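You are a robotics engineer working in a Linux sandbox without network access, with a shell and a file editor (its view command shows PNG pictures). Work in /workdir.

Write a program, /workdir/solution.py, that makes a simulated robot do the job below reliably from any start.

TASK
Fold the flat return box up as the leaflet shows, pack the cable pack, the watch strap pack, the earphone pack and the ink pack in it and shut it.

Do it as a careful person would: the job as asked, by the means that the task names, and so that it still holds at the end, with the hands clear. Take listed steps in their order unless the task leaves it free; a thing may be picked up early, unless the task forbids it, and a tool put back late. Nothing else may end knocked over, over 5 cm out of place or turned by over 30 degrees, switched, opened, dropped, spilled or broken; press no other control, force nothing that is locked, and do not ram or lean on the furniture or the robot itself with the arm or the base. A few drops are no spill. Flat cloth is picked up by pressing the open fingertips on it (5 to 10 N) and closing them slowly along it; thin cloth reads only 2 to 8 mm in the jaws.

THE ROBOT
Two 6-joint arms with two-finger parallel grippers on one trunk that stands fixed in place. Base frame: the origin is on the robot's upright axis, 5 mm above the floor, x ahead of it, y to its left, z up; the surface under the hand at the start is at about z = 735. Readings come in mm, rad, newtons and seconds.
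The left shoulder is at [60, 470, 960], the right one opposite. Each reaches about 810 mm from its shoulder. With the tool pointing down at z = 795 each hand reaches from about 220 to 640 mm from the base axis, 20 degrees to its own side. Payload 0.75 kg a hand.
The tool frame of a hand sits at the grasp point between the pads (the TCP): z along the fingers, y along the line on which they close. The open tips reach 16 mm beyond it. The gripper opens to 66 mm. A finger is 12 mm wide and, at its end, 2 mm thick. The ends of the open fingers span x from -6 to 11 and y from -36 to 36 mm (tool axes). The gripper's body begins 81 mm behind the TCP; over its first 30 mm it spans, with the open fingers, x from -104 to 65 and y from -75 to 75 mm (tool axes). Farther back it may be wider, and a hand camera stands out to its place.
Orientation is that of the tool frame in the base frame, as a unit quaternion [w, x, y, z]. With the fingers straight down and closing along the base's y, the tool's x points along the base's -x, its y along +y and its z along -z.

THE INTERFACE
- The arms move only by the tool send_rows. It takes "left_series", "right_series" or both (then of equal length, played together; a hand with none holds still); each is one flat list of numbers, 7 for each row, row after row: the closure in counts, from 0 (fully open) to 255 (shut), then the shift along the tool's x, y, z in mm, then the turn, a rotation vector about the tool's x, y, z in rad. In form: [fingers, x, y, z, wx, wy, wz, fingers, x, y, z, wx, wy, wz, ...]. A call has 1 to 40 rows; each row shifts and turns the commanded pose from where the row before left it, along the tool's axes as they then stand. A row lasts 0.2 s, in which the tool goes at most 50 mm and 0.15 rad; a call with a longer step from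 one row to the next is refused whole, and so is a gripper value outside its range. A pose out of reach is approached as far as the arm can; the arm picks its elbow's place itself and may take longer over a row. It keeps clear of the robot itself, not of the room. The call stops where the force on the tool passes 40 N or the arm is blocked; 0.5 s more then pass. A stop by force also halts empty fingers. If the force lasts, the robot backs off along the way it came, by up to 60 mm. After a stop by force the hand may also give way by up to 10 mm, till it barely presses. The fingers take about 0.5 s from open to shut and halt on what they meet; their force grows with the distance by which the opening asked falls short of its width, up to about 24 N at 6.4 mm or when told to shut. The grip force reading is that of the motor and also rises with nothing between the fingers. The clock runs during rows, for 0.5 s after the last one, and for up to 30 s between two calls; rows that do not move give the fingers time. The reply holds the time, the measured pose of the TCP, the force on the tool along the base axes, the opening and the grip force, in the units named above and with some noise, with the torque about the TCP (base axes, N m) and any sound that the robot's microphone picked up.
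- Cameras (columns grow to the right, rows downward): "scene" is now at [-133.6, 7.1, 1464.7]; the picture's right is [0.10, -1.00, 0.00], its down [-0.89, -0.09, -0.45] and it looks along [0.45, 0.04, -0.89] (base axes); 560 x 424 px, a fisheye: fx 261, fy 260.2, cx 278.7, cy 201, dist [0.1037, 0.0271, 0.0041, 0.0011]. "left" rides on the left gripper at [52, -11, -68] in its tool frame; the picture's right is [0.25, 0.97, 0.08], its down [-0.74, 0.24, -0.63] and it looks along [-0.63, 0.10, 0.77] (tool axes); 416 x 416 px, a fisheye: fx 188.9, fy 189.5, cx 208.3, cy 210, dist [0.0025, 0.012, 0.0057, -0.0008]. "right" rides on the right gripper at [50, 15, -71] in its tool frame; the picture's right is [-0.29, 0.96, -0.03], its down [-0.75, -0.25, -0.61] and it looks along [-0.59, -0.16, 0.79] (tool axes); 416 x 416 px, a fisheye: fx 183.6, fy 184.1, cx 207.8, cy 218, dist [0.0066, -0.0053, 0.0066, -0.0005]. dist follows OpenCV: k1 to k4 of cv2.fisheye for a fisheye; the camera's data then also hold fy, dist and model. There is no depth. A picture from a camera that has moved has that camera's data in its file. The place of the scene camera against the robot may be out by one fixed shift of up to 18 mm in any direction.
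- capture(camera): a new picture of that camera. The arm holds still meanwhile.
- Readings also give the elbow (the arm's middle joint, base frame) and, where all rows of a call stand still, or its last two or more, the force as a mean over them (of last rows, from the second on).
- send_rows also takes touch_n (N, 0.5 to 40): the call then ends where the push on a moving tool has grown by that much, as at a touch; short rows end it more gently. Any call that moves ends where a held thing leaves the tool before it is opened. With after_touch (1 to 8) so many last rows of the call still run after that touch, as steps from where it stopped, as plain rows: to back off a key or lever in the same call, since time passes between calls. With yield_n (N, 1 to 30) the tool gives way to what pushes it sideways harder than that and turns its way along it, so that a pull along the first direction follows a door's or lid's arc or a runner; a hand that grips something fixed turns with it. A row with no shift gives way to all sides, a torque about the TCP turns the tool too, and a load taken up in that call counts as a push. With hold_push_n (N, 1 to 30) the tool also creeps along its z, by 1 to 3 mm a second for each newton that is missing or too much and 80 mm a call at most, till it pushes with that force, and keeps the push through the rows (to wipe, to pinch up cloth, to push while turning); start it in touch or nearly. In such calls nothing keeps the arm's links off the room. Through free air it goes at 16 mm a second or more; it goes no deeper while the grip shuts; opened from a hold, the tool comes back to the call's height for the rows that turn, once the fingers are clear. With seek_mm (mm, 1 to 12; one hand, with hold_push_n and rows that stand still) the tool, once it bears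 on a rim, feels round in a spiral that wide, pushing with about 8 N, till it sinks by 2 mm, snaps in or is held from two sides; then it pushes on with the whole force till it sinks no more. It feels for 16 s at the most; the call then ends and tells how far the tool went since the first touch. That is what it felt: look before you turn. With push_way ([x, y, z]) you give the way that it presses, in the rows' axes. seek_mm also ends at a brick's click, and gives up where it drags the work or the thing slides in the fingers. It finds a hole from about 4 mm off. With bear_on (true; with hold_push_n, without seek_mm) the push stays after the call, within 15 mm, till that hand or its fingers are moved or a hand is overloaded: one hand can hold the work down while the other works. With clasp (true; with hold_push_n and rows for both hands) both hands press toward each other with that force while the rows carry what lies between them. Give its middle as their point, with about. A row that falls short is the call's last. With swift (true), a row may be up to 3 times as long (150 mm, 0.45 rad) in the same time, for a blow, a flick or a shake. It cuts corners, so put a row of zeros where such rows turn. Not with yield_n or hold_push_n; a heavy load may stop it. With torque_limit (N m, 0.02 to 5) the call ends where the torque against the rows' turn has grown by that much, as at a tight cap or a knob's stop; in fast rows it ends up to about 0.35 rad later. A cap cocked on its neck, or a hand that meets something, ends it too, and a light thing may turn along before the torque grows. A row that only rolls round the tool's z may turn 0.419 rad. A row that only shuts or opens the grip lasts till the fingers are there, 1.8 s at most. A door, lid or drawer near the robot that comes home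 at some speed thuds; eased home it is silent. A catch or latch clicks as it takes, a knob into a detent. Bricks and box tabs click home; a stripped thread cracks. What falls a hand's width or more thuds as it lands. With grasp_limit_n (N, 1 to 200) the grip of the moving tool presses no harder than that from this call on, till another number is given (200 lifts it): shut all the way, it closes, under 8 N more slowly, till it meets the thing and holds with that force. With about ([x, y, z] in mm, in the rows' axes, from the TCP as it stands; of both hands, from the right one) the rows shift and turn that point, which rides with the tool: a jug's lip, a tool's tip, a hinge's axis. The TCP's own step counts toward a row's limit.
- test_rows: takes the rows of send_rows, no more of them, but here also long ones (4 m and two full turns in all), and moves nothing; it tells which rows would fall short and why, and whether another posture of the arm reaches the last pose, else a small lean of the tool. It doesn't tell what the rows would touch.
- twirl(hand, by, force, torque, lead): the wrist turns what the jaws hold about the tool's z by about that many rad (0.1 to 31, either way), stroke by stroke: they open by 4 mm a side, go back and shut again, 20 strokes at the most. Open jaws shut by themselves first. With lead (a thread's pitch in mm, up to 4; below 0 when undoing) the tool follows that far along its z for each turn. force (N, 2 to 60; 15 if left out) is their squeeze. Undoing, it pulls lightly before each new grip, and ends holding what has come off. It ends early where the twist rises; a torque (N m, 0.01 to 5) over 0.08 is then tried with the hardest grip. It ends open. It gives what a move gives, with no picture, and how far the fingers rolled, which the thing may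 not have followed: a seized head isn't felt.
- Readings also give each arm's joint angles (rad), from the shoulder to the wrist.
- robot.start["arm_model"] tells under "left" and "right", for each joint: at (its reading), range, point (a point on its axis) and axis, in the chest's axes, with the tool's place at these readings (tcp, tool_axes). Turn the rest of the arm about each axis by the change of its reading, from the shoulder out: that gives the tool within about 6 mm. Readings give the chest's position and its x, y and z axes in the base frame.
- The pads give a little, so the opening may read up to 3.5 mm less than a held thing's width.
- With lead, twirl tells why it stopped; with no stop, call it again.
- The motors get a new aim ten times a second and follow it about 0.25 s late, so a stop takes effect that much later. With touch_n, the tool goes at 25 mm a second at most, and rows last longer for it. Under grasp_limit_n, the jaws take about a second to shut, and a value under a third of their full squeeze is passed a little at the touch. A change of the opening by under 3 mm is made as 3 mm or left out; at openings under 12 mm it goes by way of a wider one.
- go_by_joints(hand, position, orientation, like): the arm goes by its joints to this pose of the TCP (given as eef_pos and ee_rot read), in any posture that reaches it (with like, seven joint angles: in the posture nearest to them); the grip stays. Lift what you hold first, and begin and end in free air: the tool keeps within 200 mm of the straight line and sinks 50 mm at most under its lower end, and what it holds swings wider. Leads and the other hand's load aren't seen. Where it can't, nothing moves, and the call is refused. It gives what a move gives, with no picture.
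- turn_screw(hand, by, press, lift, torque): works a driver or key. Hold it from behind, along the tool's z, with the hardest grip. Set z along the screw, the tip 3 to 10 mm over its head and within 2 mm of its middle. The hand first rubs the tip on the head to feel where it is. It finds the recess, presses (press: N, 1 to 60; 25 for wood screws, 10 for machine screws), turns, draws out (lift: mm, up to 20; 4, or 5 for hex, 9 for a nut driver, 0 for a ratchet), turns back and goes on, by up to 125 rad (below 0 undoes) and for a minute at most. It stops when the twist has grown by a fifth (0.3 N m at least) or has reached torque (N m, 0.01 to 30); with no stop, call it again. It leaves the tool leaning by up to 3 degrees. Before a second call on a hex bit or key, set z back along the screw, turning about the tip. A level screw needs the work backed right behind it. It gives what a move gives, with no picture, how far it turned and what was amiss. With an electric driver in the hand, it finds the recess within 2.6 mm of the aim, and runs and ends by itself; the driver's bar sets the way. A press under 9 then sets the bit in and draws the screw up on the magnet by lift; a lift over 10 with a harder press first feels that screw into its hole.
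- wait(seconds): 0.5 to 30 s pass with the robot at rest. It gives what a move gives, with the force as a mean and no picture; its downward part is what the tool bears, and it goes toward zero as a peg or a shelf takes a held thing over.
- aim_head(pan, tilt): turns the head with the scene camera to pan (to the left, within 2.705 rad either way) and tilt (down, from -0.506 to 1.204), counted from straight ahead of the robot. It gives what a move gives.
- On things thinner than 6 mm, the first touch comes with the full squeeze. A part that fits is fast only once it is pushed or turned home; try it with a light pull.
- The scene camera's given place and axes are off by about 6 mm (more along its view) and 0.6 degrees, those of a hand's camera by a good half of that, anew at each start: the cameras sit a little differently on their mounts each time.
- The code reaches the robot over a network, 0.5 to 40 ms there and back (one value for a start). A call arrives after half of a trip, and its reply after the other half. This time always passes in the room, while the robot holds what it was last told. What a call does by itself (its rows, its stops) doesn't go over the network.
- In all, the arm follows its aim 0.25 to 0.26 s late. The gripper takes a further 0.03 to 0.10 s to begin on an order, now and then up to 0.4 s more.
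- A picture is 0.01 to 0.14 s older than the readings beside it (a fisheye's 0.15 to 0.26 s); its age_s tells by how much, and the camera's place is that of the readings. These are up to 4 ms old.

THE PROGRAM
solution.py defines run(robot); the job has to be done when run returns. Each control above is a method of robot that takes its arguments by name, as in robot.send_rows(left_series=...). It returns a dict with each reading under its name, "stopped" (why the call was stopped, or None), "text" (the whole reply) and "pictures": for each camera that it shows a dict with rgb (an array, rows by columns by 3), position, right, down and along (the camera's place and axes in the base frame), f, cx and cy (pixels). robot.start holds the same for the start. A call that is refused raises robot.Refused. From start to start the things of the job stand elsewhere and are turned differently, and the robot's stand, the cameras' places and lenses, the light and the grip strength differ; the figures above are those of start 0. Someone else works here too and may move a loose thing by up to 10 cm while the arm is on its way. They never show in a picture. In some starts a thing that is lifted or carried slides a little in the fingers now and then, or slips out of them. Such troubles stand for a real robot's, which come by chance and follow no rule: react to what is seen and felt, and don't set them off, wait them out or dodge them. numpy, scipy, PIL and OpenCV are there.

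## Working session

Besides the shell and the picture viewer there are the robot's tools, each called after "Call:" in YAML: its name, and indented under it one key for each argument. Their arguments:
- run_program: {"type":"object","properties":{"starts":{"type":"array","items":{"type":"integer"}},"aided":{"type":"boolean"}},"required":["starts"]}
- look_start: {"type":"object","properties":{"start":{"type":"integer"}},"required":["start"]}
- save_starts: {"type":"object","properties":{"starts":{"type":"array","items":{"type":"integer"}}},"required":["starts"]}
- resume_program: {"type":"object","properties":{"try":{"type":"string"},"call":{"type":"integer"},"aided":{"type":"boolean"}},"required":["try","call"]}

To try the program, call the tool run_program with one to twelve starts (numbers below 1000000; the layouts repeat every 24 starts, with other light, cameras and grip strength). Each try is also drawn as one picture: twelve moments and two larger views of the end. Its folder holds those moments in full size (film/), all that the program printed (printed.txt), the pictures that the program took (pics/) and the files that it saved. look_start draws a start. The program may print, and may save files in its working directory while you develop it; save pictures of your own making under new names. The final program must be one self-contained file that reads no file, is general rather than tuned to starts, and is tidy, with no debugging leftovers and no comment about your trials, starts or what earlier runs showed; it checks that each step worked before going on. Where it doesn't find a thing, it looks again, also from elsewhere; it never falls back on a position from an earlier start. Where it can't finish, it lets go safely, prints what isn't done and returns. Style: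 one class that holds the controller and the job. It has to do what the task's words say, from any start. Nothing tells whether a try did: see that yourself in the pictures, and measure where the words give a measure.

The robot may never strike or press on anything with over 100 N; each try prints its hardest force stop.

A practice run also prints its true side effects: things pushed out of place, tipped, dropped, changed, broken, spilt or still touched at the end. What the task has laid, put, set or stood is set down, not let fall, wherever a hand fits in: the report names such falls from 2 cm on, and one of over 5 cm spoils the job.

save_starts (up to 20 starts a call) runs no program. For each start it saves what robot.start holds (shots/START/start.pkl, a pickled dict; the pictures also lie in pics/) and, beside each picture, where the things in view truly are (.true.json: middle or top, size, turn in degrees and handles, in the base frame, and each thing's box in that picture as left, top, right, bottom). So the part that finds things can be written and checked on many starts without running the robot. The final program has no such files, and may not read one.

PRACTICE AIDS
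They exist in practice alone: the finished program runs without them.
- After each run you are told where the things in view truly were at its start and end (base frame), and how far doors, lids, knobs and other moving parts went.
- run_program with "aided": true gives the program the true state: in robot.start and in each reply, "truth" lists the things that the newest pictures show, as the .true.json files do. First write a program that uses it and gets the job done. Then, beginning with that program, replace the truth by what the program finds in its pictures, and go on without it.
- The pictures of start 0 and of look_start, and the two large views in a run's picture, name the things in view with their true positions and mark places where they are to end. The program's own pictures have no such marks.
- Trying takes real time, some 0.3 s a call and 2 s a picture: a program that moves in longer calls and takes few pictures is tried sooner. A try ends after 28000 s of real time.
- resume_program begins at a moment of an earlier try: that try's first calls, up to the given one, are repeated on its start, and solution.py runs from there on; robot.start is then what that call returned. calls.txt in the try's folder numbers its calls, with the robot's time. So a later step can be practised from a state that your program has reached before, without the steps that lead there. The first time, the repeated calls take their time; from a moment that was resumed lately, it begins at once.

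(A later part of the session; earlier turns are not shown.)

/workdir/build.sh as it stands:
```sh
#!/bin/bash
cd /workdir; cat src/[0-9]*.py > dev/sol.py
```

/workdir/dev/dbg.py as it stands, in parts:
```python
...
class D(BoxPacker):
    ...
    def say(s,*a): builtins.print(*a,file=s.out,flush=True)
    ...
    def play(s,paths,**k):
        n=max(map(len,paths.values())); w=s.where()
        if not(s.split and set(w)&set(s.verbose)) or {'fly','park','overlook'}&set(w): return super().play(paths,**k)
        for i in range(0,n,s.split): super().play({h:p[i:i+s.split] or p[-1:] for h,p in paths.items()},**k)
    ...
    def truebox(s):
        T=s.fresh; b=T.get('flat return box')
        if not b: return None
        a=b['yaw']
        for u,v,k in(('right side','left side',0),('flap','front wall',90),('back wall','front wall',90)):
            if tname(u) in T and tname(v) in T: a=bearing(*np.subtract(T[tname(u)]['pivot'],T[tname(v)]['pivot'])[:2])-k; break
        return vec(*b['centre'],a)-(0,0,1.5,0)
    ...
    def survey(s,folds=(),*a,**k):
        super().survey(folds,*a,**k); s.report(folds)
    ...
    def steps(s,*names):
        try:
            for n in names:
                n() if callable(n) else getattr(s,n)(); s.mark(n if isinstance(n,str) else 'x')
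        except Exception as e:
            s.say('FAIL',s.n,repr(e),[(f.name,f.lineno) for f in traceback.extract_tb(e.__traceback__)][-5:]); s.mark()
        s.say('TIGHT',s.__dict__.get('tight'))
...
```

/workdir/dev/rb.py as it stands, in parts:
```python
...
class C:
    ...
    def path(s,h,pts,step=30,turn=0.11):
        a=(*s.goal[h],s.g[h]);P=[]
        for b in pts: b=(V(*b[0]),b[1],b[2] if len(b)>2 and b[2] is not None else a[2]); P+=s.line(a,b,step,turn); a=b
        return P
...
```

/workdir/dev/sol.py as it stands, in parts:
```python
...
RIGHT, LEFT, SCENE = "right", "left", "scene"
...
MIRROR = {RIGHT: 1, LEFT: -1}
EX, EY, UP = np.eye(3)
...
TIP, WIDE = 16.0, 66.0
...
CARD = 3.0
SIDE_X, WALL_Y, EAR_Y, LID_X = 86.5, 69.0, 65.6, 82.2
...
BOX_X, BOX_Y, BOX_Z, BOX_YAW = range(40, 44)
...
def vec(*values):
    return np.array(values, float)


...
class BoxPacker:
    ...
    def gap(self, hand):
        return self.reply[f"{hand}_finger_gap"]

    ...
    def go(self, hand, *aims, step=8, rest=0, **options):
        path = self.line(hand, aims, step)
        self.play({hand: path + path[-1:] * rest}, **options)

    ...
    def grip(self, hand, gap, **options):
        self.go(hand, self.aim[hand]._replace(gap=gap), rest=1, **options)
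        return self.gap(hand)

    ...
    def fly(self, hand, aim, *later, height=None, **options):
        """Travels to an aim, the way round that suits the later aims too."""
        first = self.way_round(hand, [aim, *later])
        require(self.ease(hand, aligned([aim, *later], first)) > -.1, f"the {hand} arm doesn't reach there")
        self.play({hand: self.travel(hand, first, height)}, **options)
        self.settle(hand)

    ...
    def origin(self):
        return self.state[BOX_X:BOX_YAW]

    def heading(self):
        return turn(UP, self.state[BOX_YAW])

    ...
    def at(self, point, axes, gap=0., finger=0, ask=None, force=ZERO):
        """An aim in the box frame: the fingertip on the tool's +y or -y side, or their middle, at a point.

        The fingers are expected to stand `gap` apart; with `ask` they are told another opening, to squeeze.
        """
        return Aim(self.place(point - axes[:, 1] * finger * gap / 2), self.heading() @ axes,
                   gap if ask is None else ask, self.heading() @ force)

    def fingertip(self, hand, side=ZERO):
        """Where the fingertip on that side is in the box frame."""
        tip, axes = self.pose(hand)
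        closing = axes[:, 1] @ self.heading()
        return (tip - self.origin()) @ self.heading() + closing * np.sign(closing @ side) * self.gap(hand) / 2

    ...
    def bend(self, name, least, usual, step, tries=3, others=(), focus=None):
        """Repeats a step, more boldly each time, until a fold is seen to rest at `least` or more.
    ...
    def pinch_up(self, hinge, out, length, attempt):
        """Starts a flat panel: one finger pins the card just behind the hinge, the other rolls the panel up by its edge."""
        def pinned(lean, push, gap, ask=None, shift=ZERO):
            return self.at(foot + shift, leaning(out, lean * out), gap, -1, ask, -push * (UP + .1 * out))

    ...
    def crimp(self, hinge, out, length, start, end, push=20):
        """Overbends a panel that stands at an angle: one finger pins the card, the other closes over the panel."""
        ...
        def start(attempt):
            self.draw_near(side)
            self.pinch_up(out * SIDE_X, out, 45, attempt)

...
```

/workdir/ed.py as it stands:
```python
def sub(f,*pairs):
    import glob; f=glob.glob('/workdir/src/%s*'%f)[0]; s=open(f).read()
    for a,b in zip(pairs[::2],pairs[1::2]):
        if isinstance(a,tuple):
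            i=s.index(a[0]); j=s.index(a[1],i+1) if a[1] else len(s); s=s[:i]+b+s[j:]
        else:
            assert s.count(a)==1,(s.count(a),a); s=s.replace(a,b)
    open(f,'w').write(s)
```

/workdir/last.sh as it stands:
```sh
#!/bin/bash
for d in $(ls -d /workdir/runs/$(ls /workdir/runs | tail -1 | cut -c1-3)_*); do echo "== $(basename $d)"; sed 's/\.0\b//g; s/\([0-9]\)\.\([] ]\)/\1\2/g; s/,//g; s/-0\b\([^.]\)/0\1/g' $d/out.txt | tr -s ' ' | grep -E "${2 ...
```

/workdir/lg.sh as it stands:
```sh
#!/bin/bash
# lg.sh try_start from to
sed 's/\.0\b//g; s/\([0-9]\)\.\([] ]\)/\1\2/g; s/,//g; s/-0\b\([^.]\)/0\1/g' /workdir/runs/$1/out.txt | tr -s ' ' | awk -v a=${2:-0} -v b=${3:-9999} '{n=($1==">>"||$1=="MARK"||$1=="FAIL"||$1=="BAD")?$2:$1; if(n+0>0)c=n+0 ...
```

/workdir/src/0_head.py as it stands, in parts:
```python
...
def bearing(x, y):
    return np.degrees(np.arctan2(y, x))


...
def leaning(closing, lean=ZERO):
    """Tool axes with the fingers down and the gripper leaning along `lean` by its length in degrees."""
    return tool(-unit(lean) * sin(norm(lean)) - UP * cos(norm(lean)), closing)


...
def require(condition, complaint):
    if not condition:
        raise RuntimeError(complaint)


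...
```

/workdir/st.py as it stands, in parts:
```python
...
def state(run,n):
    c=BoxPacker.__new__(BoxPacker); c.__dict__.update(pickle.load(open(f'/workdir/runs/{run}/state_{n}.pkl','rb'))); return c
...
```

Call:
resume_program:
  try: "126_start33"
  call: 51
  aided: true

```text
start 33: the program ran to its end; ended at 113 s after 19 calls; force stops 0; side effects: none; picture: runs/127_start33/film.png
truly, at the start (base frame, mm): flat return box middle [369.0, -105.0, 738.0], turned -104.0 degrees; cable pack middle [306.0, 94.0, 749.0], turned -79.0 degrees; flat return box inside top [371.0, -106.0, 739.0], turned -104.0 degrees; watch strap pack middle [308.0, 174.0, 749.0], turned 147.0 degrees; earphone pack middle [417.0, 98.0, 750.0], turned -119.0 degrees; ink pack middle [388.0, 170.0, 750.0], turned 52.0 degrees; goods tray middle [352.0, 139.0, 742.0], turned 89.0 degrees; flat return box front wall middle [280.0, -83.0, 738.0], turned to -0.0 degrees (shut 90.0, open 0.0); flat return box wall top middle [255.0, -77.0, 738.0], turned to -0.0 degrees (shut 90.0, open 0.0); flat return box inner wall middle [230.0, -71.0, 738.0], turned to 0.0 degrees (shut 90.0, open 0.0); flat return box left front ear middle [304.0, 23.0, 738.0], turned to -0.0 degrees (shut 90.0, open 0.0); flat return box right front ear middle [252.0, -189.0, 738.0], turned to -0.0 degrees (shut 90.0, open 0.0); flat return box left side middle [396.0, 1.0, 738.0], turned to 0.0 degrees (shut 90.0, open 0.0); flat return box right side middle [343.0, -211.0, 738.0], turned to 0.0 degrees (shut 90.0, open 0.0); flat return box back wall middle [458.0, -127.0, 738.0], turned to -0.0 degrees (shut 90.0, open 0.0); flat return box left back ear middle [484.0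, -22.0, 738.0], turned to 0.0 degrees (shut 90.0, open 0.0)
truly, at the end (base frame, mm): flat return box middle [372.0, -100.0, 738.0], turned -104.0 degrees; cable pack middle [306.0, 94.0, 749.0], turned -79.0 degrees; flat return box inside top [374.0, -100.0, 739.0], turned -104.0 degrees; watch strap pack middle [308.0, 174.0, 749.0], turned 147.0 degrees; earphone pack middle [417.0, 98.0, 750.0], turned -119.0 degrees; ink pack middle [388.0, 170.0, 750.0], turned 52.0 degrees; flat return box front wall middle [283.0, -78.0, 738.0], turned to 0.0 degrees (shut 90.0, open 0.0); flat return box wall top middle [258.0, -72.0, 738.0], turned to 0.0 degrees (shut 90.0, open 0.0); flat return box inner wall middle [233.0, -66.0, 738.0], turned to 0.0 degrees (shut 90.0, open 0.0); flat return box left side middle [398.0, 6.0, 738.0], turned to 0.0 degrees (shut 90.0, open 0.0); flat return box right side middle [346.0, -205.0, 746.0], turned to 20.2 degrees (shut 90.0, open 0.0); flat return box left front ear middle [306.0, 28.0, 738.0], turned to 0.0 degrees (shut 90.0, open 0.0); flat return box right front ear middle [255.0, -182.0, 746.0], turned to 0.0 degrees (shut 90.0, open 0.0); flat return box back wall middle [461.0, -122.0, 738.0], turned to -0.0 degrees (shut 90.0, open 0.0); flat return box left back ear middle [486.0, -16.0, 738.0], turned to 0.0 degrees (shut 90.0, open 0.0); flat return box right back ear middle [435.0, -226.0, 746.0], turned to 0.0 degrees (shut 90.0, open 0.0)
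truly, parts that move: flat return box front wall turns from 90 (shut) to 0 (open) degrees: -0 at the start, -0 to -0 on the way, 0 at the end; flat return box wall top turns from 90 (shut) to 0 (open) degrees: -0 at the start, -0 to -0 on the way, 0 at the end; flat return box inner wall turns from 90 (shut) to 0 (open) degrees: 0 at the start, 0 to 0 on the way, 0 at the end; flat return box left front ear turns from 90 (shut) to 0 (open) degrees: -0 at the start, -0 to -0 on the way, 0 at the end; flat return box right front ear turns from 90 (shut) to 0 (open) degrees: -0 at the start, -0 to -0 on the way, 0 at the end; flat return box left side turns from 90 (shut) to 0 (open) degrees: 0 at the start, 0 to 0 on the way, 0 at the end; flat return box right side turns from 90 (shut) to 0 (open) degrees: 0 at the start, 0 to 48.6 on the way, 20.2 at the end; flat return box back wall turns from 90 (shut) to 0 (open) degrees: -0 at the start, -0 to -0 on the way, -0 at the end
```

```bash
cd /workdir && ./last.sh 50 | cut -c1-200
```

```text
== 127_start33
{}
 [82.3 -1 1.9] g 50.2 5 F [ 6 -3 11] rs0 outer [132.4 -0.9 0.9] lean 1.1 box[1 0.2 0 ]
 [82.4 -0.9 5.5] g 48.6 0 F [0 2 9] rs0 outer [130.7 -0.5 -0.5] lean 7.1 box[-1.2 0.7 0 ]
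 [83.1 -0.4 1.7] g 47.4 9 F [ 2 0 16] rs0 outer [130.4 -0.4 -0.7] lean 2.9 box[-1 -0.2 0 ]
 [83.2 -0.6 1.9] g 47 9 F [ 3 -1 16] rs5 outer [130.2 -0.6 3.4] lean -1.8 box[-1 -0.2 0 ]
 [83.1 -0.7 2.1] g 46.7 8 F [ 5 -3 19] rs11 outer [129.4 -0.5 8.1] lean -7.4 box[-1 -0.2 0 ]
 [83 -0.7 2.1] g 46.4 8 F [ 6 -3 19] rs17 outer [128.2 -0.6 12.3] lean -12.7 box[-1 -0.2 0 ]
 [82.6 -0.7 2.3] g 46.4 8 F [ 7 -3 20] rs23 outer [126.7 -0.5 16.9] lean -18.3 box[-1 -0.2 0 ]
 [82.7 -0.7 2.4] g 45.8 9 F [ 7 -3 22] rs29 outer [124.7 -0.5 20.7] lean -23.5 box[-1 -0.2 0 ]
 [84.8 -0.5 2.7] g 43.8 8 F [ 8 -3 21] rs34 outer [122.9 -0.5 24.2] lean -29.5 box[-1 -0.2 0 ]
 [86.3 -0.4 2.8] g 42.2 8 F [ 9 -2 22] rs38 outer [120.8 -0.4 27 ] lean -35.1 box[-1 -0.2 0 ]
 [85.8 -0.2 2.9] g 42.2 9 F [ 7 -2 20] rs44 outer [118 -0.3 30.3] lean -40.4 box[-1 -0.2 0 ]
 [85.8 -0.3 3.2] g 41.9 9 F [ 9 -2 22] rs49 outer [115.1 -0.4 33.2] lean -45.7 box[-1 -0.2 0 ]
70 113s [ 373 -103 -104] e -1 1 0 174/0 rs=21(20)
MARK 70 x 113
TIGHT None
```

```bash
cd /workdir && python - <<'E'
from ed import sub
sub(3,('        behind, firm = (','    def crimp('),'''        behind, shut = (5, 6.5, 3.5)[attempt % 3], length - 10
        span, foot = length + behind, hinge - behind * out + CARD * UP
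        self.fly(RIGHT, pinned(1.5, 0, span + 13, shift=4 * UP - 6 * out), pinned(-20, 0, span), pinned(-46, 0, span))
        self.play({RIGHT: [pinned(1.5, push, span + 13, shift=-6 * out) for push in (0, 6, 12)]
                   + [pinned(1.5, 12, span + wider, shift=-(3 + wider / 4) * out) for wider in (8, 4, 0, 0)]})
        foot = self.fingertip(RIGHT, -out)
        self.go(RIGHT, pinned(7, 9, span), rest=1)
        level = np.clip(bearing(span, foot[2] - self.fingertip(RIGHT, out)[2]), 1.5, 6)
        self.go(RIGHT, pinned(level, 22, span))
        firm = 22 + np.clip(25 - self.reply["right_contact_force"][2], 0, 12)
        self.play({RIGHT: [pinned(level, firm, span, ask) for ask in (span, shut, shut)]}, grasp_limit_n=10)
        foot[:2], span = self.fingertip(RIGHT, -out)[:2], self.gap(RIGHT)
        require(span > length - 4, "its edge isn't in the fingers")
        self.play({RIGHT: [pinned(lean, np.interp(lean, (-46, -22, -12), (20, 22, firm)), span - 1, shut)
                           for lean in np.linspace(level - 2, -46, 18)]})
        held = self.gap(RIGHT) > shut + 2.5
        self.play({RIGHT: [pinned(-40, 18, span - 1, shut), pinned(-34, 16, span - 1, shut), pinned(-28, 12, span + 4),
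                           pinned(-28, 6, span + 4), pinned(-28, 0, span + 4)]})
        self.grip(RIGHT, span + 4, grasp_limit_n=200)
        require(held, "it slipped from the fingers")

''','self.at(vec(0, 40, 2.5), leaning(EY), WIDE)','self.at(vec(0, 24, 2.5), leaning(EY), WIDE)',
'''end, step=6)
            self.survey()''','''end, step=6)
            self.state[BOX_X:BOX_YAW] += shift
            self.survey()''')
E
./build.sh; cat > dev/pin.py <<'E'
from dbg import *
class E(D):
    def tr(s,n): return super().tr(n)+' outer '+str(s.fingertip(RIGHT,-s.side))+' box'+str(((s.truebox()[:3]+s.off[:3]-s.origin())@s.heading()).round() if s.truebox() is not None else '')
    def trials(c,side,n=1):
        out=MIRROR[side]*EX; c.side=-out; c.watch=[side+' side']; c.verbose=['pinch_up']; c.say(c.lead[RIGHT]*1000)
        c.bend(side+' side',12,20,lambda a:c.pinch_up(out*SIDE_X,out,45,a),n)
E
cat > solution.py <<'E'
import sys; sys.path.insert(0,'/workdir/dev')
from pin import *
def run(robot):
    t=robot.start['time_s']
    c=E(robot,min([(195,('126_start33',95)),(214,('126_start44',97)),(176,('113_start33',88))],key=lambda p:abs(p[0]-t))[1]); c.split=6
    c.steps(lambda:c.trials(LEFT))
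E
```

```text
(no output)
```

Call:
resume_program:
  try: "126_start33"
  call: 95
  aided: true

```text
start 33: the program ran to its end; ended at 222 s after 15 calls; force stops 0; side effects: none; picture: runs/128_start33/film.png
truly, at the start (base frame, mm): flat return box middle [369.0, -105.0, 738.0], turned -104.0 degrees; cable pack middle [306.0, 94.0, 749.0], turned -79.0 degrees; flat return box inside top [371.0, -106.0, 739.0], turned -104.0 degrees; watch strap pack middle [308.0, 174.0, 749.0], turned 147.0 degrees; earphone pack middle [417.0, 98.0, 750.0], turned -119.0 degrees; ink pack middle [388.0, 170.0, 750.0], turned 52.0 degrees; goods tray middle [352.0, 139.0, 742.0], turned 89.0 degrees; flat return box front wall middle [280.0, -83.0, 738.0], turned to -0.0 degrees (shut 90.0, open 0.0); flat return box wall top middle [255.0, -77.0, 738.0], turned to -0.0 degrees (shut 90.0, open 0.0); flat return box inner wall middle [230.0, -71.0, 738.0], turned to 0.0 degrees (shut 90.0, open 0.0); flat return box left front ear middle [304.0, 23.0, 738.0], turned to -0.0 degrees (shut 90.0, open 0.0); flat return box right front ear middle [252.0, -189.0, 738.0], turned to -0.0 degrees (shut 90.0, open 0.0); flat return box left side middle [396.0, 1.0, 738.0], turned to 0.0 degrees (shut 90.0, open 0.0); flat return box right side middle [343.0, -211.0, 738.0], turned to 0.0 degrees (shut 90.0, open 0.0); flat return box back wall middle [458.0, -127.0, 738.0], turned to -0.0 degrees (shut 90.0, open 0.0); flat return box left back ear middle [484.0, -22.0, 738.0], turned to 0.0 degrees (shut 90.0, open 0.0)
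truly, at the end (base frame, mm): flat return box middle [352.0, -297.0, 738.0], turned -50.0 degrees; cable pack middle [306.0, 95.0, 749.0], turned -79.0 degrees; flat return box inside top [353.0, -295.0, 739.0], turned -50.0 degrees; watch strap pack middle [308.0, 175.0, 749.0], turned 147.0 degrees; earphone pack middle [417.0, 98.0, 750.0], turned -119.0 degrees; ink pack middle [388.0, 171.0, 750.0], turned 52.0 degrees; flat return box front wall middle [281.0, -355.0, 738.0], turned to 0.1 degrees (shut 90.0, open 0.0); flat return box right side middle [408.0, -364.0, 760.0], turned to 86.1 degrees (shut 90.0, open 0.0); flat return box wall top middle [261.0, -372.0, 738.0], turned to 0.0 degrees (shut 90.0, open 0.0); flat return box right front ear middle [339.0, -428.0, 760.0], turned to -11.0 degrees (shut 90.0, open 0.0); flat return box inner wall middle [242.0, -388.0, 738.0], turned to 0.0 degrees (shut 90.0, open 0.0); flat return box left side middle [283.0, -213.0, 745.0], turned to 19.5 degrees (shut 90.0, open 0.0); flat return box left front ear middle [211.0, -274.0, 746.0], turned to 0.5 degrees (shut 90.0, open 0.0); flat return box back wall middle [422.0, -238.0, 738.0], turned to -0.0 degrees (shut 90.0, open 0.0); flat return box right back ear middle [481.0, -310.0, 760.0], turned to -11.1 degrees (shut 90.0, open 0.0); flat return box left back ear middle [353.0, -155.0, 745.0], turned to 0.1 degrees (shut 90.0, open 0.0)
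truly, parts that move: flat return box front wall turns from 90 (shut) to 0 (open) degrees: -0 at the start, -0 to 0.2 on the way, 0.1 at the end; flat return box wall top turns from 90 (shut) to 0 (open) degrees: -0 at the start, -0 to -0 on the way, 0 at the end; flat return box inner wall turns from 90 (shut) to 0 (open) degrees: 0 at the start, 0 to 0 on the way, 0 at the end; flat return box left front ear turns from 90 (shut) to 0 (open) degrees: -0 at the start, -0 to 0.5 on the way, 0.5 at the end; flat return box right front ear turns from 90 (shut) to 0 (open) degrees: -0 at the start, -24.9 to -0 on the way, -11 at the end; flat return box left side turns from 90 (shut) to 0 (open) degrees: 0 at the start, 0 to 47.5 on the way, 19.5 at the end; flat return box right side turns from 90 (shut) to 0 (open) degrees: 0 at the start, 0 to 144.9 on the way, 86.1 at the end; flat return box back wall turns from 90 (shut) to 0 (open) degrees: -0 at the start, -0 to -0 on the way, -0 at the end
```

```bash
cd /workdir && ./last.sh 50 | cut -c1-200
```

```text
== 128_start33
[[ 0 4.7 -10.4 -3.5 7.6 11.1]
 [ 1 4.3 -13.5 -8.7 7.2 3.6]]
 96 send r [-76.5 2.9 6.5] e [-1 3 -1] g 63 0 F [ 0 0 2] ls0 outer [-139.5 2.8 4.8] box[ 1 1 0]
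 99 send r [-77.5 -2.9 1.8] e [ 1 -3 -1] g 50.6 2 F [-2 2 1] ls0 outer [-128.1 -3.6 0.3] box[ 4 1 0]
 100 send r [-77.2 -3.3 1.8] e [ 1 -4 -1] g 50.2 1 F [-3 2 5] ls0 outer [-127.4 -3.9 0.2] box[ 5 2 0]
 101 send r [-75 -3.5 5.2] e [ 3 0 3] g 49.3 0 F [ 2 -9 20] ls0 outer [-123.9 -3.8 -0.8] box[ 8 2 0]
 102 send r [-73.8 -3.6 1.9] e [ 4 0 0] g 49.9 0 F [-1 4 15] ls0 outer [-123.6 -3.9 -1.2] box[ 8 2 0]
 103 send r [-76 -4.1 1.5] e [ 3 -1 0] g 47.4 9 F [-5 6 24] ls0 outer [-123.3 -4 -1.4] box[ 8 2 0]
 104 send r [-74.2 -6.8 1.9] e [ 2 -3 -1] g 45.1 8 F [-6 4 22] ls15 outer [-118.4 -8.3 10.9] box[11 1 0]
 105 send r [-76.6 -6.5 2.6] e [ 1 -3 0] g 42.2 10 F [-3 -4 23] ls31 outer [-113.6 -7.8 23 ] box[12 2 0]
 106 send r [-76 -6.3 3 ] e [ 1 -3 0] g 42.2 9 F [-2 1 21] ls48 outer [-105.7 -7.4 33 ] box[12 2 0]
 107 send r [-78 -3.5 4.4] e [-2 0 3] g 51.2 0 F [-1 -1 -2] ls20 outer [-123 -3.9 28.9] box[12 2 0]
 108 send r [-78 -3.4 4.6] e [-2 0 3] g 51.2 0 F [ 0 0 -2] ls20 outer [-123 -3.8 29.1] box[12 2 0]
110 221s [ 353 -300 -50] e -1 1 0 184/4 ls=20(20)
MARK 110 x 221
TIGHT None
```

Call:
resume_program:
  try: "126_start44"
  call: 97
  aided: true

```text
start 44: the program ran to its end; ended at 243 s after 17 calls; force stops 0; side effects: goods tray was pushed out of place; picture: runs/129_start44/film.png
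truly, at the start (base frame, mm): flat return box middle [358.0, -400.0, 732.0], turned -163.0 degrees; cable pack middle [387.0, 53.0, 743.0], turned -94.0 degrees; flat return box inside top [359.0, -402.0, 734.0], turned -163.0 degrees; watch strap pack middle [454.0, 55.0, 743.0], turned 179.0 degrees; earphone pack middle [350.0, -51.0, 744.0], turned 62.0 degrees; ink pack middle [420.0, -100.0, 743.0], turned 18.0 degrees; flat return box left side middle [463.0, -369.0, 732.0], turned to 0.0 degrees (shut 90.0, open 0.0); flat return box front wall middle [332.0, -312.0, 732.0], turned to -0.0 degrees (shut 90.0, open 0.0); flat return box left front ear middle [435.0, -278.0, 732.0], turned to -0.0 degrees (shut 90.0, open 0.0); flat return box wall top middle [324.0, -288.0, 732.0], turned to -0.0 degrees (shut 90.0, open 0.0); flat return box back wall middle [385.0, -488.0, 732.0], turned to -0.0 degrees (shut 90.0, open 0.0); flat return box left back ear middle [489.0, -456.0, 732.0], turned to 0.0 degrees (shut 90.0, open 0.0); flat return box inner wall middle [317.0, -263.0, 732.0], turned to 0.0 degrees (shut 90.0, open 0.0); goods tray middle [396.0, -20.0, 737.0], turned -14.0 degrees; flat return box right side middle [254.0, -432.0, 732.0], turned to 0.0 degrees (shut 90.0, open 0.0); flat return box right front ear middle [227.0, -342.0, 732.0], turned to -0.0 degrees (shut 90.0, open 0.0)
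truly, at the end (base frame, mm): flat return box middle [353.0, -297.0, 732.0], turned -52.0 degrees; cable pack middle [344.0, 252.0, 743.0], turned -93.0 degrees; flat return box inside top [355.0, -296.0, 734.0], turned -52.0 degrees; watch strap pack middle [411.0, 254.0, 743.0], turned 180.0 degrees; earphone pack middle [308.0, 147.0, 744.0], turned 62.0 degrees; ink pack middle [379.0, 99.0, 743.0], turned 18.0 degrees; flat return box front wall middle [281.0, -354.0, 732.0], turned to 0.1 degrees (shut 90.0, open 0.0); flat return box right side middle [408.0, -366.0, 755.0], turned to 86.5 degrees (shut 90.0, open 0.0); flat return box right front ear middle [338.0, -429.0, 754.0], turned to -11.5 degrees (shut 90.0, open 0.0); flat return box wall top middle [261.0, -370.0, 732.0], turned to -0.0 degrees (shut 90.0, open 0.0); flat return box inner wall middle [241.0, -386.0, 732.0], turned to -0.0 degrees (shut 90.0, open 0.0); flat return box left side middle [286.0, -212.0, 735.0], turned to 6.5 degrees (shut 90.0, open 0.0); flat return box left front ear middle [212.0, -270.0, 735.0], turned to 0.4 degrees (shut 90.0, open 0.0); flat return box back wall middle [425.0, -240.0, 732.0], turned to -0.0 degrees (shut 90.0, open 0.0); flat return box right back ear middle [482.0, -313.0, 754.0], turned to -11.6 degrees (shut 90.0, open 0.0); flat return box left back ear middle [357.0, -155.0, 735.0], turned to 0.2 degrees (shut 90.0, open 0.0)
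truly, parts that move: flat return box left side turns from 90 (shut) to 0 (open) degrees: 0 at the start, 0 to 16.5 on the way, 6.5 at the end; flat return box front wall turns from 90 (shut) to 0 (open) degrees: -0 at the start, -0 to 0.1 on the way, 0.1 at the end; flat return box left front ear turns from 90 (shut) to 0 (open) degrees: -0 at the start, -0 to 0.5 on the way, 0.4 at the end; flat return box wall top turns from 90 (shut) to 0 (open) degrees: -0 at the start, -0 to -0 on the way, -0 at the end; flat return box back wall turns from 90 (shut) to 0 (open) degrees: -0 at the start, -0 to -0 on the way, -0 at the end; flat return box left back ear turns from 90 (shut) to 0 (open) degrees: 0 at the start, 0 to 0.2 on the way, 0.2 at the end; flat return box inner wall turns from 90 (shut) to 0 (open) degrees: 0 at the start, 0 to 0 on the way, -0 at the end; flat return box right side turns from 90 (shut) to 0 (open) degrees: 0 at the start, 0 to 145.6 on the way, 86.5 at the end
```

```bash
cd /workdir && ./last.sh 50 | cut -c1-200; ./lg.sh 126_start42 190 290 | cut -c1-130; ./lg.sh 126_start43 200 330 | cut -c1-130
```

```text
== 129_start44
[[ 0.9 0.9 -4.4 4.9 0.5 -5.1]
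 [ 3.5 1.2 -8.7 2 4.6 -5.9]]
 98 send r [-77.1 2.4 7.5] e [-1 2 0] g 62.7 0 F [ 0 0 2] ls0 outer [-139.8 1.8 5.4] box[ 1 0 0]
 101 send r [-78.7 -2.4 2 ] e [-1 -2 -1] g 51.8 5 F [-3 2 7] ls1 outer [-130.5 -2.4 0.6] box[2 0 0]
 102 send r [-78.7 -2.4 2 ] e [-1 -2 -1] g 51.8 4 F [-3 2 6] ls1 outer [-130.5 -2.4 0.6] box[2 0 0]
 103 send r [-76.9 -1.9 5.5] e [2 0 3] g 49.6 0 F [ 2 -8 23] ls0 outer [-126.1 -1.9 -0.6] box[7 0 0]
 104 send r [-76 -2.7 2.1] e [ 2 0 0] g 50.6 0 F [-3 5 13] ls0 outer [-126.5 -2.3 -0.6] box[7 0 0]
 105 send r [-76.2 -2.6 1.8] e [ 3 0 0] g 49.9 8 F [-5 4 36] ls0 outer [-126 -2.3 -0.9] box[7 0 0]
 106 send r [-75.6 -3.4 2.4] e [ 1 -1 0] g 48.6 9 F [-6 4 18] ls16 outer [-123 -4.2 12.7] box[8 0 0]
 107 send r [-76.4 -3.2 2.9] e [ 6 -1 -3] g 34.9 0 F [ 1 -3 19] ls6 outer [-106.9 -3.9 19.8] box[7 0 0]
 108 send r [-75.6 -3.2 2.8] e [ 5 -1 -4] g 34.9 0 F [0 -1 13] ls6 outer [-100.2 -3.8 27.5] box[7 0 0]
 109 send r [-78.9 2.3 5.2] e [-3 5 3] g 53.8 0 F [ 0 0 -1] ls6 outer [-126.1 2 31 ] box[6 2 0]
 110 send r [-78.9 2.5 5.3] e [-3 5 4] g 53.8 0 F [ 0 0 -3] ls6 outer [-126.1 2.1 31.1] box[6 2 0]
left side: it slipped from the fingers
114 242s [ 351 -294 -51] e 1 1 0 159/5 ls=7(6)
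FAIL 114 RuntimeError("the left side doesn't stay folded") [('steps' 77) ('<lambda>' 6) ('trials' 6) ('bend' 917) ('require' 253)]
TIGHT None
198 443s [ 367 -308 9] e 1 -2 0 152/0 fw=39 iw=15(14) lfe=83(91)
210 465s [ 366 -306 9] e -1 0 0 143/0 fw=33 iw=42(39) lfe=83(91)
227 504s [ 335 -218 -95] e -2 4 0 278/0 lfe=83(90)
front wall: its tabs don't snap in
254 536s [ 352 -220 -94] e 0 2 0 188/0 fw=54(52) wt=38(36) iw=67(71) lfe=83(88)
262 554s [ 366 -305 9] e 1 -2 0 207/0
269 569s [ 366 -303 9] e 0 0 0 151/0 fw=53 wt=38 iw=68(71) lfe=83(88)
284 608s [ 334 -202 -95] e -2 1 0 271/0 lfe=84(90)
204 480s [ 341 -210 -95] e -1 2 0 261/0 lfe=85(90)
front wall: its tabs don't snap in
231 513s [ 362 -209 -96] e -2 1 0 180/0 fw=54(52) wt=38(38) iw=67(70)
239 530s [ 365 -305 10] e -3 0 0 164/0
246 546s [ 365 -302 10] e -2 2 0 155/0 fw=52 wt=37(38) iw=69(70)
262 585s [ 342 -191 -95] e -2 3 0 282/0 lfe=85(90)
front wall: a hand is held back
287 614s [ 323 -134 -92] e 0 2 0 151/0 fw=50(52) wt=38(38) iw=69(70)
295 636s [ 364 -302 9] e -4 1 0 166/0
302 652s [ 365 -302 9] e -3 2 0 156/0 fw=52 wt=38(38) iw=70(70)
318 691s [ 341 -199 -95] e -1 4 0 284/0 lfe=85(90)
 >> 328 send heard: click click
```

```bash
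cd /workdir && ls && wc -l src/*.py && cat build.sh full.py && cat dev/dbg.py
```

```text
__pycache__
build.sh
cal.pkl
cal4.pkl
dev
ed.py
full.py
geo.py
kk.py
last.sh
lg.sh
lid.py
mock.py
mont.py
mosaic.npy
pics
pk.py
runs
shots
solution.py
src
st.py
start0
t1.py
t10.py
t11.py
t12.py
t13.py
t14.py
t15.py
t16.py
t17.py
t18.py
t19.py
t2.py
t20.py
t21.py
t3.py
t4.py
t5.py
t6.py
t7.py
t8.py
t9.py
truth.py
v
  274 src/0_head.py
  269 src/1_arms.py
  348 src/2_sight.py
  376 src/3_folding.py
  196 src/4_packing.py
   44 src/5_job.py
 1507 total
#!/bin/bash
cd /workdir; cat src/[0-9]*.py > dev/sol.py
import sys; sys.path.insert(0,'/workdir/dev')
from dbg import *
def run(robot):
    c=D(robot); c.verbose=['press_shut']; c.watch=['back wall','lid','wall top','inner wall']
    c.steps('prepare','fold_sides','fold_front','fold_back','pack_all','shut','finish')
import pickle,traceback,time,builtins,sol
from sol import *
np.set_printoptions(precision=1,suppress=True,linewidth=200)
SHORT={n:''.join(w[0] for w in n.split()) for n in FOLD}; SHORT.update({'lid':'lid','flap':'flap'})
def tname(n): return 'flat return box '+n.replace('wing','lid wing').replace('flap','lid flap')
def overlay(c,p,state,sc=1.5):
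    im=cv2.resize(p['rgb'][:,:,::-1].copy(),None,fx=sc,fy=sc,interpolation=cv2.INTER_CUBIC)
    o,P,px,w,sl=c.contour(p,state); m,f=c.find_edges(p,px,w,3)
    for a,mm,ff in zip(px,m,f): cv2.circle(im,tuple(np.int32((a+.5)*sc*8-4)),8,(0,255,0) if ff and abs(mm)<1 else (0,0,255) if ff else (255,0,255),-1,cv2.LINE_AA,3)
    return im
RAW=('rgb','f','fy','cx','cy','dist','camera','mount','joints')
class D(BoxPacker):
    verbose=(); side=ZERO; heard=''
    def __init__(s,robot,state=None):
        s.out=open('out.txt','w'); sol.print=s.say; s.n=0; s.T={}; s.fresh={}
        if state: s.robot=robot; s.reply=robot.start; s.__dict__.update(pickle.load(open(f'/workdir/runs/{state[0]}/state_{state[1]}.pkl','rb')))
        else: super().__init__(robot)
        s.troubles=RuntimeError,robot.Refused; s.__dict__.setdefault('faces',{}); s.split=0; s.watch=(); s.side=ZERO
    def dump(s): return {k:v for k,v in s.__dict__.items() if k not in('robot','reply','out','verbose','troubles','tr','bend')}
    def mark(s,tag=''): pickle.dump(s.dump(),open(f'state_{s.n}.pkl','wb')); tag and s.say('MARK',s.n,tag,int(s.reply['time_s']))
    def say(s,*a): builtins.print(*a,file=s.out,flush=True)
    def where(s): return [f.name for f in traceback.extract_stack() if f.filename.endswith('sol.py')]
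    def call(s,control,**k):
        s.n+=1; r=super().call(control,**k)
        if 'truth' in r: s.fresh={t['name']:t for t in r['truth']}; s.T.update(s.fresh)
        w=s.where(); tag=([x for x in w if x not in('play','go','fly','grip','<lambda>','settle','pause')] or [''])[-1]
        if control in('send_rows','wait'):
            for l in r['text'].split('\n'):
                if not l.startswith(('left_','right_','time','chest','head','stops so far','left joints allow','right joints allow')): s.say('  >>',s.n,tag,l.replace('; the commanded pose is now the measured one','').replace('the held thing left the tool','LEFT')[:130])
            if set(w)&set(s.verbose) and 'settle' not in w:
                for h in HANDS:
                    if h+'_series' in k: s.say('   ',s.n,tag,h[0],s.fingertip(h,s.side),'e',((s.pose(h)[0]-s.aim[h].tip)@s.heading()).round(),'g',s.gap(h),round(r[h+'_finger_force']),'F',(r[h+'_contact_force']@s.heading()).round(),s.tr(s.watch))
        return r
    watch=(); split=0
    def play(s,paths,**k):
        n=max(map(len,paths.values())); w=s.where()
        if not(s.split and set(w)&set(s.verbose)) or {'fly','park','overlook'}&set(w): return super().play(paths,**k)
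        for i in range(0,n,s.split): super().play({h:p[i:i+s.split] or p[-1:] for h,p in paths.items()},**k)
    def compensate(s,h,aim):
        r=super().compensate(h,aim); q=s.driven[h]; m=np.minimum(s.limits[:,1]-q,q-s.limits[:,0]); m[2]=min(m[2],(q[2]-s.crank)/4); m[4]=min(m[4],q[4]/4)
        if m.min()<.035:
            key=(h,int(m.argmin()),[x for x in s.where() if x not in('play','go','fly','grip','<lambda>','settle','<listcomp>','<dictcomp>')][-1]); T=s.__dict__.setdefault('tight',{}); T[key]=min(T.get(key,9),round(float(m.min()),3))
        return r
    def tr(s,names): return ' '.join('%s%s'%(SHORT[n],'%.0f'%s.fresh[tname(n)]['now'] if tname(n) in s.fresh else '?') for n in names)
    def truebox(s):
        T=s.fresh; b=T.get('flat return box')
        if not b: return None
        a=b['yaw']
        for u,v,k in(('right side','left side',0),('flap','front wall',90),('back wall','front wall',90)):
            if tname(u) in T and tname(v) in T: a=bearing(*np.subtract(T[tname(u)]['pivot'],T[tname(v)]['pivot'])[:2])-k; break
        return vec(*b['centre'],a)-(0,0,1.5,0)
    def update(s,pictures,state,spreads):
        before=(s.state.copy(),s.doubt.copy(),np.array(state),spreads); ag=s.agreement; res=[]
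        s.agreement=lambda p,st:res.append((ag(p,st),st)) or res[-1][0]
        ok=super().update(pictures,state,spreads); del s.agreement; (a,b),st=res[np.argmax([r[0][0]-3*r[0][1]-3*i for i,r in enumerate(res)])]
        s.quality='%d/%d'%(a,b); w=s.where()
        if not ok: s.say('  BAD',s.n,w[-1],s.quality)
        if 'calibrate' not in w or not ok:
            for p in pictures: cv2.imwrite(f'p{s.n:04d}_{p["camera"]}.jpg',overlay(s,p,st))
        pickle.dump((before,[{k:p[k] for k in RAW if k in p} for p in pictures],s.fresh,s.hues,s.shoulder,s.links,s.crank),open(f'u{s.n:04d}.pkl','wb'))
        return ok
    def survey(s,folds=(),*a,**k):
        super().survey(folds,*a,**k); s.report(folds)
    def glance(s,*a): r=super().glance(*a); s.say('glance',end='') if 0 else 0; s.report(()); return r
    def report(s,folds):
        s.mark(); t=s.truebox(); e=''
        if t is not None:
            d=s.state[40:44]-t; d[3]=wrap(d[3]); s.__dict__.setdefault('off',d); e=' '.join('%.0f'%x for x in(d-s.off)[[0,1,3]])
        out=[]
        for n in FOLD:
            tv=s.fresh.get(tname(n),{}).get('now')
            if n in dict(folds) or tv is not None and abs(tv-s.fold(n))>4: out.append('%s=%.0f'%(SHORT[n],s.fold(n))+('(%.0f)'%tv if tv is not None else ''))
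        s.say(s.n,'%ds'%s.reply['time_s'],s.state[[40,41,43]].round(),'e',e,s.quality,*out)
    def steps(s,*names):
        try:
            for n in names:
                n() if callable(n) else getattr(s,n)(); s.mark(n if isinstance(n,str) else 'x')
        except Exception as e:
            s.say('FAIL',s.n,repr(e),[(f.name,f.lineno) for f in traceback.extract_tb(e.__traceback__)][-5:]); s.mark()
        s.say('TIGHT',s.__dict__.get('tight'))
    def footprint(s,p,pack,around,reach,*g):
        b,q=super().footprint(p,pack,around,reach,*g); t=s.fresh.get(pack.name); e=''
        if t: e='e %.0f %.0f a%.0f s%.0f %.0f'%(*(b[:2]-t['centre'][:2]-s.__dict__.get('off',ZERO)[:2]),wrap(b[3]-t['yaw']-90*(t['size'][0]>t['size'][1]),180),*(b[4:]-sorted(t['size'][:2])))
        pickle.dump(([({k:p[k] for k in RAW if k in p},s.state.copy(),pack.name,p['camera'],s.fresh,(around,reach))],s.hues,s.shoulder,s.links,s.crank),open(f'k{s.n:04d}.pkl','wb'))
        if 'stow' in s.verbose or q<.2 and p['camera']!=SCENE or q<.06: s.say('  ',s.n,pack.name[:5],p['camera'][0],b[[0,1,3,4,5]].round(),'q%.2f'%q,e)
        return b,q
    def stow(s,pack,block):
        b=super().stow(pack,block); s.mark(); s.say(s.n,'%ds'%s.reply['time_s'],pack.name[:5],((b[:3]-s.origin())@s.heading())[:2].round(),b[4:].round()); return b
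```

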